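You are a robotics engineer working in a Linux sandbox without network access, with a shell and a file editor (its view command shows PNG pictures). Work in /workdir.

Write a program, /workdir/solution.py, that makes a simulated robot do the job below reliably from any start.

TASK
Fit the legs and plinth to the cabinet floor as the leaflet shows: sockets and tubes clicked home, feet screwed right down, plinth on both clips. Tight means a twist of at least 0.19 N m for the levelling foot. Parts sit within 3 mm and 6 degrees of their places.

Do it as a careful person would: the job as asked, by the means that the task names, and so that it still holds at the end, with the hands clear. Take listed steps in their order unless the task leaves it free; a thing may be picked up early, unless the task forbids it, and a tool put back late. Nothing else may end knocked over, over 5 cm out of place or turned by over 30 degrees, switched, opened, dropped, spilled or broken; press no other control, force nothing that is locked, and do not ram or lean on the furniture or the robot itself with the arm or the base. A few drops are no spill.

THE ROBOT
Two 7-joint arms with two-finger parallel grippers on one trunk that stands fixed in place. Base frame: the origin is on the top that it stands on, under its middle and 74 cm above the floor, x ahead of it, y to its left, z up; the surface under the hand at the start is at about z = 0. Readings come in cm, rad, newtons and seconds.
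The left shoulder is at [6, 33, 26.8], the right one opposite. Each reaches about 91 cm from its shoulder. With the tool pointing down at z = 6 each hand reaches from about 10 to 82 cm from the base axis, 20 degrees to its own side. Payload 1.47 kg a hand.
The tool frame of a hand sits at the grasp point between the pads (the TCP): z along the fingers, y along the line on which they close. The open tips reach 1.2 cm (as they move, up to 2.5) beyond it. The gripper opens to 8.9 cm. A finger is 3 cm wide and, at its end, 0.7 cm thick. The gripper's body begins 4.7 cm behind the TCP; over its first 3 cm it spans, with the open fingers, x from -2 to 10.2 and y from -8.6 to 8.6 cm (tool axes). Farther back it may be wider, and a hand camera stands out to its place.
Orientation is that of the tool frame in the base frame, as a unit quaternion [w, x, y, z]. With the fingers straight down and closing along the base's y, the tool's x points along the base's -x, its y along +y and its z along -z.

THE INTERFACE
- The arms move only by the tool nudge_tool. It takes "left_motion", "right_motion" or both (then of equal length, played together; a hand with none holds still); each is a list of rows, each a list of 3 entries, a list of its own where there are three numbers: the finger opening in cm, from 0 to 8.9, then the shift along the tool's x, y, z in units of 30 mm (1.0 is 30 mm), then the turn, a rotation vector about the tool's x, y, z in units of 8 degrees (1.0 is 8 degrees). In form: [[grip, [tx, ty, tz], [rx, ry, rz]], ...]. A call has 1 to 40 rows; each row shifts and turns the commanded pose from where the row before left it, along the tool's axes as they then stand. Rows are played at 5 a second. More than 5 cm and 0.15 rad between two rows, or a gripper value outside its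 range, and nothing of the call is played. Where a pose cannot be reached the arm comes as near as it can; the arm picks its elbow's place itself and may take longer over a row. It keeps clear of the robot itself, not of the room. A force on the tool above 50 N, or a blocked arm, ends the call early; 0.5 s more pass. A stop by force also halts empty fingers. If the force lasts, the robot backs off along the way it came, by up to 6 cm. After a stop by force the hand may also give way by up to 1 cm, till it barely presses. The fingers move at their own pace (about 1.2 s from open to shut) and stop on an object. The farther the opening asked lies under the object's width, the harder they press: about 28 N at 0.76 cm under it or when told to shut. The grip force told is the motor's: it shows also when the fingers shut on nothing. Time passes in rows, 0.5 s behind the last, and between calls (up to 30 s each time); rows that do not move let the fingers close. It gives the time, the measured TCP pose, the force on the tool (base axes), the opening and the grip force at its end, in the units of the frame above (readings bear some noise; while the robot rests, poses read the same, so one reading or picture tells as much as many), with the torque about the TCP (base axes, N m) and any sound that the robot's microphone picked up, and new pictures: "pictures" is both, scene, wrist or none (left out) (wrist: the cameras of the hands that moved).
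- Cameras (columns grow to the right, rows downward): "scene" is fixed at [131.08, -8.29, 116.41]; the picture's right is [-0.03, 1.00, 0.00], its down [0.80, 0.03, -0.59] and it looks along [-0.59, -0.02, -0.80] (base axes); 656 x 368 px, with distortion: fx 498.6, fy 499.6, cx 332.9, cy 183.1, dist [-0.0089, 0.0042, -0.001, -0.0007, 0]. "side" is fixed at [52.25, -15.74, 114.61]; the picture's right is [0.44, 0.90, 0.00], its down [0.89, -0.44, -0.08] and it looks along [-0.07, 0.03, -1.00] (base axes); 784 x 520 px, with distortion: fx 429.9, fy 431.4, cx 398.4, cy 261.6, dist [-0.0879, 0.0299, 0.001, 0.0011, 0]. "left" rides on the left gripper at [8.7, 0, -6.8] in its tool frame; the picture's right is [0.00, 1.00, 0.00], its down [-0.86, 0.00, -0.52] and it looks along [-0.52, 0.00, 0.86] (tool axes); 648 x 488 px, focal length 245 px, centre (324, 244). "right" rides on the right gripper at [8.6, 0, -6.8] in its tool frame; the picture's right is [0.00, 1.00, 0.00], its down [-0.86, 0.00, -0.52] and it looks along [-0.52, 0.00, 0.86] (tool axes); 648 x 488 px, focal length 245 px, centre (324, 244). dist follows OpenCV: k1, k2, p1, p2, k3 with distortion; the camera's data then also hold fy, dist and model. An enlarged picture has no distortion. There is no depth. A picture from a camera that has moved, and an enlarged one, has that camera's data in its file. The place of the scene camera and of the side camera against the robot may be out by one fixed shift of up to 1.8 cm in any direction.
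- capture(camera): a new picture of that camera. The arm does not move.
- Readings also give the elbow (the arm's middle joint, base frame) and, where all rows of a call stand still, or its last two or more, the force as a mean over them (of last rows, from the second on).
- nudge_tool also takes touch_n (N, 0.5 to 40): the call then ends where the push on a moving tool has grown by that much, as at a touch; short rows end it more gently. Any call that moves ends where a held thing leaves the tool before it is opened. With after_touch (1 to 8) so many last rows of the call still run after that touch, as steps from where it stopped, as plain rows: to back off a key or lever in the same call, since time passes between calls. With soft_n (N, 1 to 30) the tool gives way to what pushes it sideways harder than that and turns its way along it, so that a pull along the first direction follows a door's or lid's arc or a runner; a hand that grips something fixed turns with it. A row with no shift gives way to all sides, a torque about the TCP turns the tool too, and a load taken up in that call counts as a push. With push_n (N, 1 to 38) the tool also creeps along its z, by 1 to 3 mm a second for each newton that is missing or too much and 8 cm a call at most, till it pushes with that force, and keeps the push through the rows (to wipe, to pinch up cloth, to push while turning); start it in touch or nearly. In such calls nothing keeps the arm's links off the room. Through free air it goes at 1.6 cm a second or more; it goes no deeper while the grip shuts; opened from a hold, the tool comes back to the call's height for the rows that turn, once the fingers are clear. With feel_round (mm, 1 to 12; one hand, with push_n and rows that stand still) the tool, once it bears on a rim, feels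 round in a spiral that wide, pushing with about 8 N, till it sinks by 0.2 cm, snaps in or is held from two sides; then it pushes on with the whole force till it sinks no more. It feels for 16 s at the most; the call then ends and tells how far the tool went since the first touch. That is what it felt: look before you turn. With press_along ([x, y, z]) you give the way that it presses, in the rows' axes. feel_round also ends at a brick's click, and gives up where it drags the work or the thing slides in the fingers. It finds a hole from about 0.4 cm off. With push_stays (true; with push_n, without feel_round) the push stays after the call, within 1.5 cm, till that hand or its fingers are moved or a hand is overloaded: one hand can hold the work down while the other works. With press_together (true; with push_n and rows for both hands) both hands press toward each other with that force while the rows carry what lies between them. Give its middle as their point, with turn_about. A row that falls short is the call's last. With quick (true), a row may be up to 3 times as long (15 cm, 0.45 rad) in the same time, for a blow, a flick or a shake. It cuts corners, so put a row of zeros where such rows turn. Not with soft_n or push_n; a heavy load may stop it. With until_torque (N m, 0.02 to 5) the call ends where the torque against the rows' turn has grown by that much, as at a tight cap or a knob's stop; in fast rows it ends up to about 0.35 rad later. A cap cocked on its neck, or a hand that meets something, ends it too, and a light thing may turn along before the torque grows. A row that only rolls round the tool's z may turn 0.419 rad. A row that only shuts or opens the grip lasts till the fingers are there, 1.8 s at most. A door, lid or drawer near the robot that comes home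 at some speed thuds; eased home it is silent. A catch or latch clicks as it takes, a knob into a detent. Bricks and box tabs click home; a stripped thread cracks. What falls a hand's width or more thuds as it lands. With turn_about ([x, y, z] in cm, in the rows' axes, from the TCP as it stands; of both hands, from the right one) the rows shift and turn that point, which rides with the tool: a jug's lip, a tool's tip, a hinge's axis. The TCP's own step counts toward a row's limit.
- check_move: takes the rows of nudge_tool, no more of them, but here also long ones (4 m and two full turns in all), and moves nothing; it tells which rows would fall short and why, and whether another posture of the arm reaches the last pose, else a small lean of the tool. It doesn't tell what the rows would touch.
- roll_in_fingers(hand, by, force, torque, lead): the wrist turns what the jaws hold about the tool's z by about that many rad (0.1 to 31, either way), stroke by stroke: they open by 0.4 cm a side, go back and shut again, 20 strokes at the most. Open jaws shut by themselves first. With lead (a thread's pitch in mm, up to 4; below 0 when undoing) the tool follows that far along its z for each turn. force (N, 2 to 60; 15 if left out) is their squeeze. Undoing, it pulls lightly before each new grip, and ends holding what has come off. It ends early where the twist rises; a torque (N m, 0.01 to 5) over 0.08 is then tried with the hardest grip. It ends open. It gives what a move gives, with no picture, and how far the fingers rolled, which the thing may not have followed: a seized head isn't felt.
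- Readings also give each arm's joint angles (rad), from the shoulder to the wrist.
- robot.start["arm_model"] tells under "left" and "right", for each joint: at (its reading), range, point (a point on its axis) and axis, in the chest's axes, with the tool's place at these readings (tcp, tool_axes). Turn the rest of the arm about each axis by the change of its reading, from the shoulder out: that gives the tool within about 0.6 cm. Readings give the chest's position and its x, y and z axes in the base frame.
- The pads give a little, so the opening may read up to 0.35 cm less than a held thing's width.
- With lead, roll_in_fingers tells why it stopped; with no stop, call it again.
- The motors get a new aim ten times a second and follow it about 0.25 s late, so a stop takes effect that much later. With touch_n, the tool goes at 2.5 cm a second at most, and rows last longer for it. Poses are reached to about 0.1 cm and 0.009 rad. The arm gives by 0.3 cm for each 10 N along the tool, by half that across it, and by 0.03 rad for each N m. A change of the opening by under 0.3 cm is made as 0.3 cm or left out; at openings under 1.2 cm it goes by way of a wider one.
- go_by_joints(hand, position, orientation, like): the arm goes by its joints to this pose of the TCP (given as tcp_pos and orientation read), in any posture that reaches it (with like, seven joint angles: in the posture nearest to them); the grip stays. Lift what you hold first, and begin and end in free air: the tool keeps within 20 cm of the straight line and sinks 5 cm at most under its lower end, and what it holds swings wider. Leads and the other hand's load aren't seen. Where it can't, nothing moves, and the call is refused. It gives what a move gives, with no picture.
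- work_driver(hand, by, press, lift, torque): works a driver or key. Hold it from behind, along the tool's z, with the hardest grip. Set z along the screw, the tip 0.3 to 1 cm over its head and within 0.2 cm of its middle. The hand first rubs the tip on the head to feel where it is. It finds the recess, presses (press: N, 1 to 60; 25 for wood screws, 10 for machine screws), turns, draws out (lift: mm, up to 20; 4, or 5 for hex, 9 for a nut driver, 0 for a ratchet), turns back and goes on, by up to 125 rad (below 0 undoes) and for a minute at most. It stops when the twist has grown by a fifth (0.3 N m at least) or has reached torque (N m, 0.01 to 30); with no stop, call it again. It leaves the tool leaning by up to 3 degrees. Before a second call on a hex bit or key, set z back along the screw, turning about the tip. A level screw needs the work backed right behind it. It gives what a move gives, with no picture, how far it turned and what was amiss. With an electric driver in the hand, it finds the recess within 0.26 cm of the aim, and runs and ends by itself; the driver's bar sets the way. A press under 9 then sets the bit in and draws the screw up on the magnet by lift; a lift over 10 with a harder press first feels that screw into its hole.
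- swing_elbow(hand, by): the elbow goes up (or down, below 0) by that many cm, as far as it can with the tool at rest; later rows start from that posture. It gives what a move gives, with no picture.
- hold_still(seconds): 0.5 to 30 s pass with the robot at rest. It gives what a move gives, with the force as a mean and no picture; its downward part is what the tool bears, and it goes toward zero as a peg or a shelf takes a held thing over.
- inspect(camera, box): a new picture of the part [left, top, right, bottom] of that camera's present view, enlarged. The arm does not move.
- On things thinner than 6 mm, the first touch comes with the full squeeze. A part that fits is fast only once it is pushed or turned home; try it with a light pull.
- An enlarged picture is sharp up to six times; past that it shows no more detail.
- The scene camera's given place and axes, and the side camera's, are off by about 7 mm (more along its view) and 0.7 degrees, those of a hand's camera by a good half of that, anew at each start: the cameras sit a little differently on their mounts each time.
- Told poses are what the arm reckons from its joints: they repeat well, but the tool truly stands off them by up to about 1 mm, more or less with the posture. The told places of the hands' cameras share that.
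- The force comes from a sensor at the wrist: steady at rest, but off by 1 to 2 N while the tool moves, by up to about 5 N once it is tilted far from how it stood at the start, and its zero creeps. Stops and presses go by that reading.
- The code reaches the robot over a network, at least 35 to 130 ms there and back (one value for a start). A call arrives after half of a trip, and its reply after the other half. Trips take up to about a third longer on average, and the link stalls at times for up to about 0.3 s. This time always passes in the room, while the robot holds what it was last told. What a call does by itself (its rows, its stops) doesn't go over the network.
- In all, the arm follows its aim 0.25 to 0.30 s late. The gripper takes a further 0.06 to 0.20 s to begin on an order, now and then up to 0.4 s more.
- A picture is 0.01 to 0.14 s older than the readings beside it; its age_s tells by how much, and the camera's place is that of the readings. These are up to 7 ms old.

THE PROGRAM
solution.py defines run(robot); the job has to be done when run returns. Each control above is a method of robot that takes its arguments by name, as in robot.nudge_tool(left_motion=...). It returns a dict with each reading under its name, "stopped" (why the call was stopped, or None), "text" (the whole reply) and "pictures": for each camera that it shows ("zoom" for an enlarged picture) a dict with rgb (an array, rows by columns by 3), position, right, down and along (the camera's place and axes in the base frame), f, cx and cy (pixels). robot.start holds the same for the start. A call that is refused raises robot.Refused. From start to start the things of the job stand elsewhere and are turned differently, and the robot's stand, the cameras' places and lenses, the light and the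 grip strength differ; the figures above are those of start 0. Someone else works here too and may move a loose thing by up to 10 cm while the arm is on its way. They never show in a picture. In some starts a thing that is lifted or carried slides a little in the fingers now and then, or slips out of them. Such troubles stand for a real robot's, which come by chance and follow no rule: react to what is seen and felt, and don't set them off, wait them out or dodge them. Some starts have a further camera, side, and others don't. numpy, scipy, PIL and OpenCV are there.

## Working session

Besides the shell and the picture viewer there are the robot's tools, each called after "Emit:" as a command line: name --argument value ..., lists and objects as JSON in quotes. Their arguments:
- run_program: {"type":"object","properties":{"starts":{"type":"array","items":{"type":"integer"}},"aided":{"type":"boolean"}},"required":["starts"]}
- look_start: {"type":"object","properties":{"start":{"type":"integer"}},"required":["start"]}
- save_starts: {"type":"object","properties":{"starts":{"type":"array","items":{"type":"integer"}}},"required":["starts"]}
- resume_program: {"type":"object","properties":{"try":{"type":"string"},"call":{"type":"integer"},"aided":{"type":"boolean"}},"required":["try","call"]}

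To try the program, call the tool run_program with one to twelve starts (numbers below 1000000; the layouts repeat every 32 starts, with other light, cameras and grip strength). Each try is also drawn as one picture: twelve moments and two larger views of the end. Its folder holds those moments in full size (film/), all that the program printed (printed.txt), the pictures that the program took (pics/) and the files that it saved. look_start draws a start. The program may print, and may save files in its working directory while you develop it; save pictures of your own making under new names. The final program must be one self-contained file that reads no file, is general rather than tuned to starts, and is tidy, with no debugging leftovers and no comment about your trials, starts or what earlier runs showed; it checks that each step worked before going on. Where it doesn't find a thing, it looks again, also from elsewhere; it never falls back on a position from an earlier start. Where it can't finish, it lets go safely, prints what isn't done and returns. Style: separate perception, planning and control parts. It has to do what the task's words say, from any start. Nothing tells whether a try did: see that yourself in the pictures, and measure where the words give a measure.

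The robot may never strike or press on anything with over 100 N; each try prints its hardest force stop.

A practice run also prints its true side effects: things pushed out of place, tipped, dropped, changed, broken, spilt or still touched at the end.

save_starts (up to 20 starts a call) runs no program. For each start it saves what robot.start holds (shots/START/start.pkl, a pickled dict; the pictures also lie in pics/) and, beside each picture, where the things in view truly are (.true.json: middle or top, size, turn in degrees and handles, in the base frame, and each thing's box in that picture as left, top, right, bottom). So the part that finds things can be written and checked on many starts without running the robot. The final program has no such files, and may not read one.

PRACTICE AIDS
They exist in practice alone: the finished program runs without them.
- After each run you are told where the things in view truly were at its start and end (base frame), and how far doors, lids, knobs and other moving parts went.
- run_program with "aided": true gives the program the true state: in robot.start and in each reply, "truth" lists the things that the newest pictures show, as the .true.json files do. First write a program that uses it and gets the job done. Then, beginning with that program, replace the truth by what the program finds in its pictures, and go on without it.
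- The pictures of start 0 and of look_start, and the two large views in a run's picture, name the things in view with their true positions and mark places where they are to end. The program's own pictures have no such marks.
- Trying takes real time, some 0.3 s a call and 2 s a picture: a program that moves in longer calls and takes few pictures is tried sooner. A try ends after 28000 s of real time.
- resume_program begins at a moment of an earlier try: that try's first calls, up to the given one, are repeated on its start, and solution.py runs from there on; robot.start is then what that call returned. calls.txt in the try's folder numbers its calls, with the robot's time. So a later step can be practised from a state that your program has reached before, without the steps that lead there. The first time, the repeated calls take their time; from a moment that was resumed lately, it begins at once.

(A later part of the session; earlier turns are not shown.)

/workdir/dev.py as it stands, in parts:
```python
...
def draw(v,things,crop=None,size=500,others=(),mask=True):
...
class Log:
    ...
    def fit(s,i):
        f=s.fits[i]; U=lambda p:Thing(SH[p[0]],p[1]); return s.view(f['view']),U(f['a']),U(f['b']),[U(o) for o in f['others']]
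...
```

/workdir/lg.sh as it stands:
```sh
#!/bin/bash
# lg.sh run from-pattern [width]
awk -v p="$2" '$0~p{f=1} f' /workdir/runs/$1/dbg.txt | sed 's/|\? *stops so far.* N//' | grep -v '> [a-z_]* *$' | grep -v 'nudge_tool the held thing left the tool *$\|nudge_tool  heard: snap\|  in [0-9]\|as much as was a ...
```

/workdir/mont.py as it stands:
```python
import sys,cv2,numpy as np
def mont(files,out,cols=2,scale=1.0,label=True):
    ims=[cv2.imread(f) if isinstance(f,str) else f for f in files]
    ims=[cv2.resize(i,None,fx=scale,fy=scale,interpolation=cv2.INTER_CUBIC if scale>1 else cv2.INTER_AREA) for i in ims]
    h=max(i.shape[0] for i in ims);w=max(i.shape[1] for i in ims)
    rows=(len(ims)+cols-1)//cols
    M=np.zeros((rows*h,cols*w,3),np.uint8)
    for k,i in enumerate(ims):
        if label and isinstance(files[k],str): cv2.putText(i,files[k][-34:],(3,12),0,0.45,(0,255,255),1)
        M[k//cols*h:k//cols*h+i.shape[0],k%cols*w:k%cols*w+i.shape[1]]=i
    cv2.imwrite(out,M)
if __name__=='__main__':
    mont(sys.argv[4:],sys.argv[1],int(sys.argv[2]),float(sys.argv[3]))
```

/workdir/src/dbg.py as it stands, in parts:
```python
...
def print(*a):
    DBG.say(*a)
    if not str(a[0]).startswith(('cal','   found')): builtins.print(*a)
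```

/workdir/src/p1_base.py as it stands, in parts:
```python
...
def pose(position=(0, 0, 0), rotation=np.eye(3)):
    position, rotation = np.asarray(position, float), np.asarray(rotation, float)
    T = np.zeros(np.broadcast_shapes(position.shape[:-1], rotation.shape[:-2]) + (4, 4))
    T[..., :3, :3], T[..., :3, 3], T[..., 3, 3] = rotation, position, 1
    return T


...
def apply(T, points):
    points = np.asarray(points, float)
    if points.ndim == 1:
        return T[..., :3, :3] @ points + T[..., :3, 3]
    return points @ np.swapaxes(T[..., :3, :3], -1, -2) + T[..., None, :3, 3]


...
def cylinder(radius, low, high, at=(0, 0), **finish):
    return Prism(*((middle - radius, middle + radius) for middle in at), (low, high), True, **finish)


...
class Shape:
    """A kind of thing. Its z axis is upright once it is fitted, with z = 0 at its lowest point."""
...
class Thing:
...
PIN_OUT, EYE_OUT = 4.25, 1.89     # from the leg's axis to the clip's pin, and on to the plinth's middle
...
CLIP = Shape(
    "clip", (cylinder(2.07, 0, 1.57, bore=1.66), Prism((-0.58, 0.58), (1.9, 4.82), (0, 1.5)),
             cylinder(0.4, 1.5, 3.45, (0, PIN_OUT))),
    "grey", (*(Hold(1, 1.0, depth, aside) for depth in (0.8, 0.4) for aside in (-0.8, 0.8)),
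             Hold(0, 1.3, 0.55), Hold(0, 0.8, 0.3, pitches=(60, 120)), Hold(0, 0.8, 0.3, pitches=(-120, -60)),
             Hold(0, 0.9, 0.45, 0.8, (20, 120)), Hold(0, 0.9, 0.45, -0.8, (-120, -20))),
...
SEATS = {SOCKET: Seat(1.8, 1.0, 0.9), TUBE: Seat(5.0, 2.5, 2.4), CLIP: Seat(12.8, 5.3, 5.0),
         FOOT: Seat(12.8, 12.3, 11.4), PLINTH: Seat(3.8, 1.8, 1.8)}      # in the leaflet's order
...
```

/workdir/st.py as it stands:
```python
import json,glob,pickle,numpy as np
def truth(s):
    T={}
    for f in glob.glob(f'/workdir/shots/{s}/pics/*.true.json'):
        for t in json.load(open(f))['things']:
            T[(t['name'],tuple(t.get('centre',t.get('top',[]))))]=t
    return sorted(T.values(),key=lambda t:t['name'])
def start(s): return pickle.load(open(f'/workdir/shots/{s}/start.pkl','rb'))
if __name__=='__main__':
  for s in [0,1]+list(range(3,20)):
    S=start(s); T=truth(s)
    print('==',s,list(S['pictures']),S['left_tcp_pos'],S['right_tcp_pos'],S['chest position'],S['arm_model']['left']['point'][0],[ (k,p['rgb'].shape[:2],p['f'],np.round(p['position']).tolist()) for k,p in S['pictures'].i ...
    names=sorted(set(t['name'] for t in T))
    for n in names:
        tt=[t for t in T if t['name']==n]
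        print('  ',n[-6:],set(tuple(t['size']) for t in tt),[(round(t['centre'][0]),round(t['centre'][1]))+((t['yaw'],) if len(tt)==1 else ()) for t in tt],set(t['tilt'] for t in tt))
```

```bash
cd /workdir; for s in 1 5 11 16 18; do echo == $s; ./lg.sh 025_start$s 'take plinth' 150 | grep -v "world\|found clip\|no loose" | sed 's/(Hold.*))//' | head -$((s==11||s==16 ? 24 : 10)); done
```

```text
== 1
498 t889 take plinth [72.8 -36.8 7.5] right , '1.00 1.50') [30. 30.]
502 t898 pre #72 0.89 [-0.01 0.07 0.] [0. 0. 0.2] 
507 t908 > go_by_joints the held thing left the tool heard: thud
507 t908 Trying again: the plinth has left the fingers.
527 t934 meas #73 0.16 [-0.16 -0.33 0.] [0. 0. -0.5] 
533 t942 meas #76 0.68 [0.04 -0.23 -0.] [0. 0. 0.5] 
539 t951 meas #79 0.81 [0.08 0.04 0.] [0. 0. 0.3] 
621 t1067 meas #82 0.22 [0.27 0.67 0.] [0. 0. 0.4] 
627 t1073 meas #85 0.68 [-0.01 0.02 0.] [0. 0. -0.1] 
633 t1083 meas #88 0.70 [0.02 0. -0.] [0. 0. -0.2] 
== 5
559 t952 take plinth [69.3 -40.2 7.5] right , '1.00 1.50') [30. 30.]
563 t959 pre #80 0.88 [-0.08 -0.01 0.] [0. 0. -0.1] 
572 t973 found steady 0.79 free 0.85 moved 0.55
572 t973 held #81 0.79 [0. 0. 0.] [0. 0. 0.] 
576 t978 enter 2.76 False
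592 t991 meas #82 0.84 [-0.09 -0.09 0.] [0. 0. -0.1] 
592 t991 meas #85 0.71 [0.45 -0.14 -0.] [0. 0. -17.3] 
592 t991 meas #88 0.82 [0.18 0.02 0.] [0. 0. -6.] 
592 t991 pin-eye [[-0.85, 1.1, 3.2], [-0.46, 0.36, 3.2]]
592 t991 Trying again: the plinth is not on both pins.
== 11
546 t958 take plinth [76.3 -33.1 7.5] right , '1.00 1.50') [30. 30.]
550 t964 pre #75 0.91 [-0.04 -0.06 0.] [0. 0. 0.] 
558 t978 found steady 0.37 free 0.85 moved 3.79
558 t978 held #76 0.85 [-1.49 -0.03 2.79] [0. 2.3 -0.] 
560 t980 found steady 0.86 free 0.84 moved 0.05
560 t980 held #77 0.86 [0. 0. 0.] [0. 0. 0.] 
564 t986 enter 2.79 False
580 t999 meas #78 0.80 [0.17 -0.08 0.] [0. 0. -0.1] 
580 t999 meas #81 0.70 [0.07 -0.06 -0.] [0. 0. -4.3] 
580 t999 meas #84 0.77 [-0.25 -0.01 0.] [0. 0. 9.9] 
580 t999 pin-eye [[-0.04, 0.01, 3.2], [0.58, -0.6, 3.2]]
580 t999 Trying again: the plinth is not on both pins.
590 t1012 take plinth [39.5 -11.8 8.9] right , '1.00 1.50') [30. 30.]
594 t1018 pre #87 0.85 [-0.02 -0.05 0.] [0. 0. -0.] 
602 t1030 found steady 0.80 free 0.93 moved 0.46
602 t1030 held #88 0.93 [-0.04 -0.11 -0.02] [-0. -1.5 0.] 
613 t1048 meas #89 0.63 [0.01 0.02 0.] [0. 0. 0.4] 
613 t1048 take clip [35.2 -2.1 6.7] right , '1.00 1.09') [15. 15.]
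617 t1053 pre #92 0.69 [0.11 0.09 -0.] [0. 0. 0.6] 
631 t1071 meas #93 0.69 [0.04 -0.02 0.] [0. 0. -0.4] 
637 t1080 meas #96 0.67 [0.22 0.15 -0.] [0. 0. -11.7] 
637 t1080 take clip [49.2 -16.4 6.7] right , '0.79 0.79') [8. 8.]
641 t1085 pre #99 0.64 [0.15 0.03 0.] [0. 0. -1.1] 
655 t1102 meas #100 0.63 [0.01 0.09 0.] [0. 0. 1.4] 
== 16
555 t1035 take plinth [69.2 -33.2 7.5] right , '1.00 1.50') [30. 30.]
559 t1044 pre #76 0.88 [0.01 0.03 0.] [0. 0. -0.] 
567 t1056 found steady 0.77 free 0.83 moved 1.26
567 t1056 held #77 0.77 [0. 0. 0.] [0. 0. 0.] 
571 t1062 enter 2.71 False
587 t1075 meas #78 0.70 [-0.05 -0.12 0.] [0. 0. 0.2] 
587 t1075 meas #81 0.84 [0.95 -0.37 -0.] [0. 0. -39.6] 
587 t1075 meas #84 0.71 [-0.6 -0.17 0.] [0. 0. 28.6] 
587 t1075 pin-eye [[-1.36, 2.72, 3.2], [1.68, -1.13, 3.2]]
587 t1075 Trying again: the plinth is not on both pins.
597 t1088 take plinth [32.6 -12. 8.9] right , '1.00 1.50') [30. 30.]
601 t1096 pre #87 0.72 [-0.03 -0.05 0.] [0. 0. 0.1] 
609 t1108 found steady 0.84 free 0.88 moved 0.52
609 t1108 held #88 0.84 [0. 0. 0.] [0. 0. 0.] 
620 t1126 meas #89 0.69 [-0.94 0.32 0.] [0. 0. 41.4] 
626 t1135 meas #92 0.75 [0.67 0.2 -0.] [0. 0. -29.] 
626 t1135 take plinth [69.2 -33.2 7.5] right , '1.00 1.50') [30. 30.]
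629 t1140 pre #95 0.91 [-0.04 0.07 0.] [-0. 0. 0.2] 
637 t1152 found steady 0.85 free 0.87 moved 1.55
637 t1152 held #96 0.85 [0. 0. 0.] [0. 0. 0.] 
640 t1158 enter 2.89 False
656 t1171 meas #97 0.72 [-0.03 -0.09 0.] [0. 0. -0.2] 
656 t1171 meas #100 0.86 [1.01 -0.34 -0.] [0. 0. -42.7] 
656 t1171 meas #103 0.76 [-0.2 0.02 0.] [0. 0. 10.3] 
== 18
562 t1031 take plinth [76.3 -33.1 7.5] right , '1.00 1.50') [30. 30.]
566 t1037 pre #78 0.91 [-0.01 -0.15 0.] [0. 0. -0.1] 
574 t1050 found steady 0.60 free 0.78 moved 0.23
574 t1050 held #79 0.60 [0. 0. 0.] [0. 0. 0.] 
578 t1058 enter 2.77 False
594 t1071 meas #80 0.76 [0.08 -0.05 0.] [0. 0. -0.2] 
594 t1071 meas #83 0.57 [0.19 -0.08 0.] [0. 0. -5.] 
594 t1071 meas #86 0.70 [-0.22 0.09 0.] [0. 0. 7.2] 
594 t1071 pin-eye [[-0.2, 0.21, 3.2], [0.35, -0.48, 3.2]]
594 t1071 END 467 MB
```

```bash
cd /workdir && cat > tmp/v1.py <<'E'
exec(open('/workdir/dev.py').read())
ims=[]
for s,i in ((5,81),(11,77),(16,77),(16,96),(18,79),(4,None)):
    L=Log('025_start%d'%s)
    if i is None: i=[n for n,f in enumerate(L.fits) if f['tag']=='held'][-1]
    v,a,b,O=L.fit(i); cl=[o for o in O if o.shape is CLIP]
    if len(ims)==0: im=draw(v,[b]+cl,None,others=[b]+[o for o in O if o.shape in SEATS]); ims.append(cv2.resize(im,(300,300),interpolation=cv2.INTER_AREA)); print(v.size,v.focal)
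    eye=min([apply(b.pose,[x,-EYE_OUT,3.5]) for x in(-10,10)],key=lambda p:np.linalg.norm(p-v.pose[:3,3]))
    ims.append(draw(v,[b]+cl,Thing(Shape('x',(cylinder(2,0,3),)),pose(eye)),300,[b]+[o for o in O if o.shape in SEATS]))
mont(ims,'tmp/m.png',4,1)
E
python3 tmp/v1.py
```

```text
[648 488] 245.3
```

View /workdir/tmp/m.png

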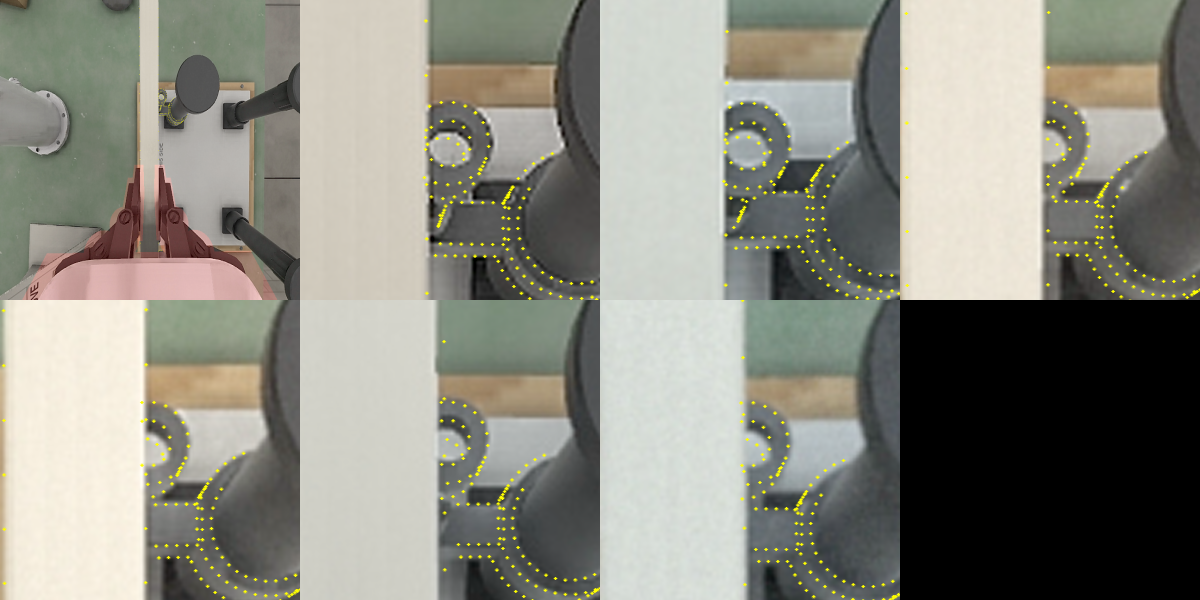

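```bash
cd /workdir && for s in 4 5 11 12 16 18 19; do echo == $s $(awk '/take plinth/{f=1} f' runs/025_start$s/dbg.txt | grep -E " in [0-9]|>" | head -4 | cut -c1-130 | sed 's/  */ /g'); done; cat > tmp/v1.py <<'E'
exec(open('/workdir/dev.py').read())
ims=[]
for s,I in ((16,(81,82,83,84,85,86)),(11,(81,82,83,84,85,86)),(18,(83,84,85,86,87,88))):
    L=Log('025_start%d'%s)
    for i in I:
        v,a,b,O=L.fit(i); ims.append(draw(v,[],a,200))
mont(ims,'tmp/m.png',6,1)
E
python3 tmp/v1.py
```

```text
== 4 550 t910 in 1.8 [0.2, -0.2, -4.3]
== 5 577 t979 in 1.86 [0.2, -0.5, -4.5] 649 t1072 in 1.79 [0.1, -0.2, -4.7]
== 11 565 t987 in 1.9 [0.2, -1.1, -3.3] 663 t1113 > nudge_tool the held thing left the tool
== 12 548 t961 in 1.83 [-0.1, 0.4, -0.7]
== 16 572 t1063 in 1.82 [-0.2, 0.0, -2.9] 641 t1159 in 1.82 [-0.4, -0.1, -1.1]
== 18 579 t1059 in 1.84 [-0.3, 0.0, -3.0]
== 19 558 t987 in 1.82 [0.5, 0.3, -3.6]
```

View /workdir/tmp/m.png

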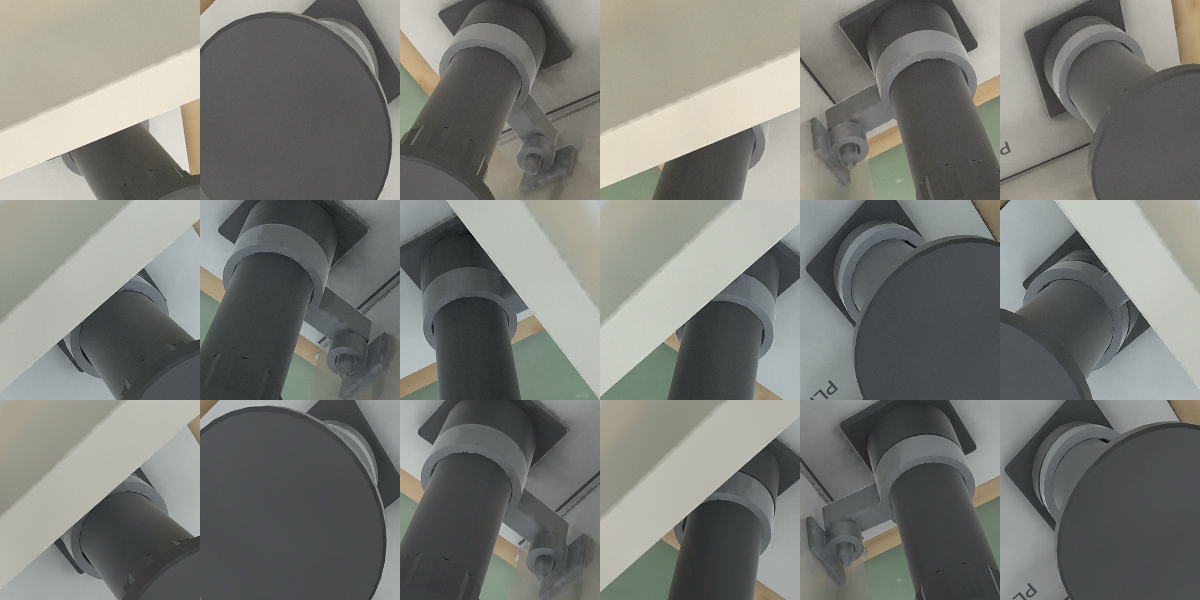

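```bash
cd /workdir; F='s/(Hold(piece=\([0-9]\).*))/p\1/; s/go_by_joints it found.*//; s/the robot refused.*/refused/'; ./lg.sh 025_start16 '^656 .*Trying' 140 | sed "$F" | head -12; echo; ./lg.sh 025_start7 'take clip' 170 | sed "$F" | uniq -c -f2 | head -24; echo; ./lg.sh 025_start19 'take clip' 170 | sed "$F" | grep -E "take clip|BARRED|REFUS" | uniq -c -f2| head; echo; ./lg.sh 025_start14 'not where' 170 | sed "$F" | grep -v "ends\|found" | tail -n +2 | head -20
```

```text
656 t1171 Trying again: the plinth is not on both pins.
666 t1184 world 1 missing [] views 143
666 t1184 take plinth [32.6 -12.1 8.9] right p0, '1.00 1.50') [30. 30.]
670 t1191 pre #106 0.69 [-0.03 -0.06 0.] [0. 0. 0.] 
678 t1204 found steady 0.76 free 0.86 moved 1.88
678 t1204 held #107 0.76 [0. 0. 0.] [0. 0. 0.] 
689 t1222 meas #108 0.63 [-0.97 0.24 -0.] [0. 0. 42.6] 
695 t1230 meas #111 0.73 [0.27 0.07 -0.] [0. 0. -10.8] 
695 t1230 take plinth [69.2 -33.2 9.4] right p0, '1.00 1.50') [30. 30.]
699 t1236 pre #114 0.35 [-0.23 -0.11 0.] [-0. 0. 0.2] 
699 t1236 Trying again: a plinth is not where it was.
710 t1250 world 0 missing ['plinth'] views 157

      1 349 t583 take clip [38.2 24. 1.7] right p1, '0.80 0.48') [0. 0.]
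      1 352 t588 pre #44 0.85 [0.04 -0.06 0.] [0. 0. 0.5] 
      1 359 t597 found steady 0.69 free 0.77 moved 0.14
      1 359 t597 held #45 0.69 [0. 0. 0.] [0. 0. 0.] 
      1 359 t597 mate #46 0.54 [0.28 0.11 0.] [0. 0. 0.] 
      1 363 t602 enter 12.74 True
      1 364 t610 > nudge_tool it sank and bears again, or is held from two sides the right tool went since the first touch: [-0.23, -0.19, -7.33]
      1 373 t621 meas #47 0.76 [-0.06 -0.1 0.] [0. 0. -0.8] 
      1 373 t621 CHECKPOINT clip
      1 373 t621 take clip [16.9 36.4 1.7] left p0, '0.47 0.52') [38. 38.]
      4 375 t627 > REFUSED 
      1 378 t631 BARRED False [0.162, -0.581, 0.005, 2.953, -0.297, 1.293, -0.293] [0.285, -0.57, 0.0, 3.057, -0.338, 1.253, -0.337] 5.2
      1 378 t631 Trying again: refused
      1 378 t631 take clip [16.9 36.4 1.7] left p0, '0.47 0.52') [38. 38.]
      4 378 t631 > REFUSED 
      1 380 t634 BARRED False [0.131, -0.501, -0.016, 2.965, -0.276, 1.271, -0.255] [0.082, -0.454, 0.0, 2.979, -0.251, 1.242, -0.238] 5.2
      1 380 t634 Trying again: refused
      1 380 t634 take clip [16.9 36.4 1.7] left p0, '0.47 0.52') [38. 38.]
      4 381 t636 > REFUSED 
      1 383 t638 BARRED False [-1.089, -0.616, -0.003, 3.042, 0.319, 1.253, 0.328] [-1.098, -0.545, -0.0, 3.042, 0.323, 1.249, 0.319] 5.2
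      1 383 t638 Trying again: refused
      1 383 t638 take clip [16.9 36.4 1.7] left p0, '0.47 0.52') [38. 37.]
      4 384 t641 > REFUSED 
      1 386 t644 BARRED False [0.166, -0.635, 0.051, 2.948, -0.07, 1.276, 2.442] [0.285, -0.57, 0.0, 3.057, -0.338, 1.253, 2.804] 5.2

      1 284 t483 take clip [31.5 13. 1.7] right p1, '0.80 0.48') [0. 0.]
      1 309 t531 take clip [42.2 -23.3 6.7] right p2, '1.00 1.50') [0. 0.]
      1 325 t552 take clip [12.4 23.5 1.7] left p0, '0.47 0.52') [38. 38.]
      4 327 t557 > REFUSED 
      1 330 t560 BARRED False [0.103, -0.536, 0.01, 2.923, 0.276, 1.286, 0.269] [0.22, -0.521, 0.0, 3.026, 0.311, 1.245, 0.304] 5.2
      1 330 t560 take clip [12.4 23.5 1.7] left p0, '0.47 0.52') [38. 37.]
      4 331 t565 > REFUSED 
      1 333 t567 BARRED False [0.213, -0.524, -0.014, 2.985, 0.291, 1.288, -2.827] [0.22, -0.521, 0.0, 3.026, 0.311, 1.245, -2.838] 5.2
      1 333 t567 take clip [12.4 23.5 1.7] left p0, '0.35 0.64') [45. 45.]
      4 333 t567 > REFUSED 

243 t377 world 9 missing [] views 67
252 t394 take tube [61.5 -30.5 1.5] left p0, '1.00 1.50') [30. 60.]
255 t401 pre #28 0.89 [-0.04 -0.12 0.] [0. -0. -0.] 
259 t407 > REFUSED 
263 t412 held #29 0.93 [0. 0. 0.] [0. 0. 0.] 
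263 t412 mate #30 0.75 [-0.05 -0.03 0.09] [0. 0. 0.] 
265 t416 enter 4.08 False
269 t421 Trying again: there is no room for the hand.
269 t421 Trying again: there is no room for the hand.
269 t421 Trying again: there is no room for the hand.
269 t421 Trying again: there is no room for the hand.
269 t421 Trying again: there is no room for the hand.
269 t421 Giving up: there is no room for the hand.
269 t421 Not done: tube 2, tube 4, clip 1, clip 2, foot 1, foot 2, foot 3, foot 4, plinth 1
269 t421 END 322 MB
```

```bash
cd /workdir && grep -B2 -A1 -E "force|leant" runs/025_start*/dbg.txt | cut -c9-230 | head -8; grep -h " mate " runs/02[45]*/dbg.txt | tr -d '[]' | awk '{d=sqrt($6*$6+$7*$7); b=($5<0.5?0:($5<0.62?1:2)); n[b]++; if(d>0.2)big[b]++; s[b]+=d} END{for(b=0;b<3;b++)print b,n[b],big[b],s[b]/n[b]}'; grep -h -B3 "enter 1[23].* True" runs/025*/dbg.txt | grep -E "mate|enter 1" | cut -c1-70 | paste - - | grep -v "enter 12.[23]" | head; grep -h "END" runs/025*/dbg.txt | awk '{printf $4" "}'
```

```text
_start16/dbg.txt-117 t203  enter 1.06 True
_start16/dbg.txt-117 t203  in 1.06 [0.8, 0.5, 0.4]
_start16/dbg.txt:123 t212    > nudge_tool the force on the tool passed its limit at 50 N (the readings are from after the stop) heard: snap
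_start16/dbg.txt-123 t212  press 30 1 -0.95 -1.06
0 7  0.0837268
1 26 2 0.11249
2 219 2 0.0875636
338 t566   mate #52 0.75 [-0.01 -0.    0.  ] [0. 0. 0.] 	341 t570  enter 12.47 True
376 t645   mate #56 0.82 [-0.03 -0.03  0.  ] [0. 0. 0.] 	380 t651  enter 12.52 True
308 t511   mate #39 0.60 [ 0.06  0.05 -0.  ] [0. 0. 0.] 	312 t516  enter 12.77 True
333 t551   mate #45 0.72 [ 0.04  0.08 -0.01] [0. 0. 0.] 	337 t556  enter 12.62 True
499 t861   mate #67 0.84 [ 0.05 -0.05  0.  ] [0. 0. 0.] 	503 t866  enter 12.57 True
323 t531   mate #42 0.70 [ 0.13 -0.14 -0.  ] [0. 0. 0.] 	327 t537  enter 12.66 True
428 t740   mate #56 0.81 [ 0.14 -0.14  0.  ] [0. 0. 0.] 	431 t745  enter 12.15 True
471 t826   mate #60 0.87 [ 0.05 -0.04 -0.01] [0. 0. 0.] 	475 t832  enter 12.16 True
292 t519   mate #36 0.30 [ 0.01 -0.01 -0.  ] [0. 0. 0.] 	296 t525  enter 12.62 True
356 t645   mate #50 0.83 [ 0.06  0.13 -0.05] [0. 0. 0.] 	360 t650  enter 12.84 True
321 332 310 322 320 467 316 322 311 331 
```

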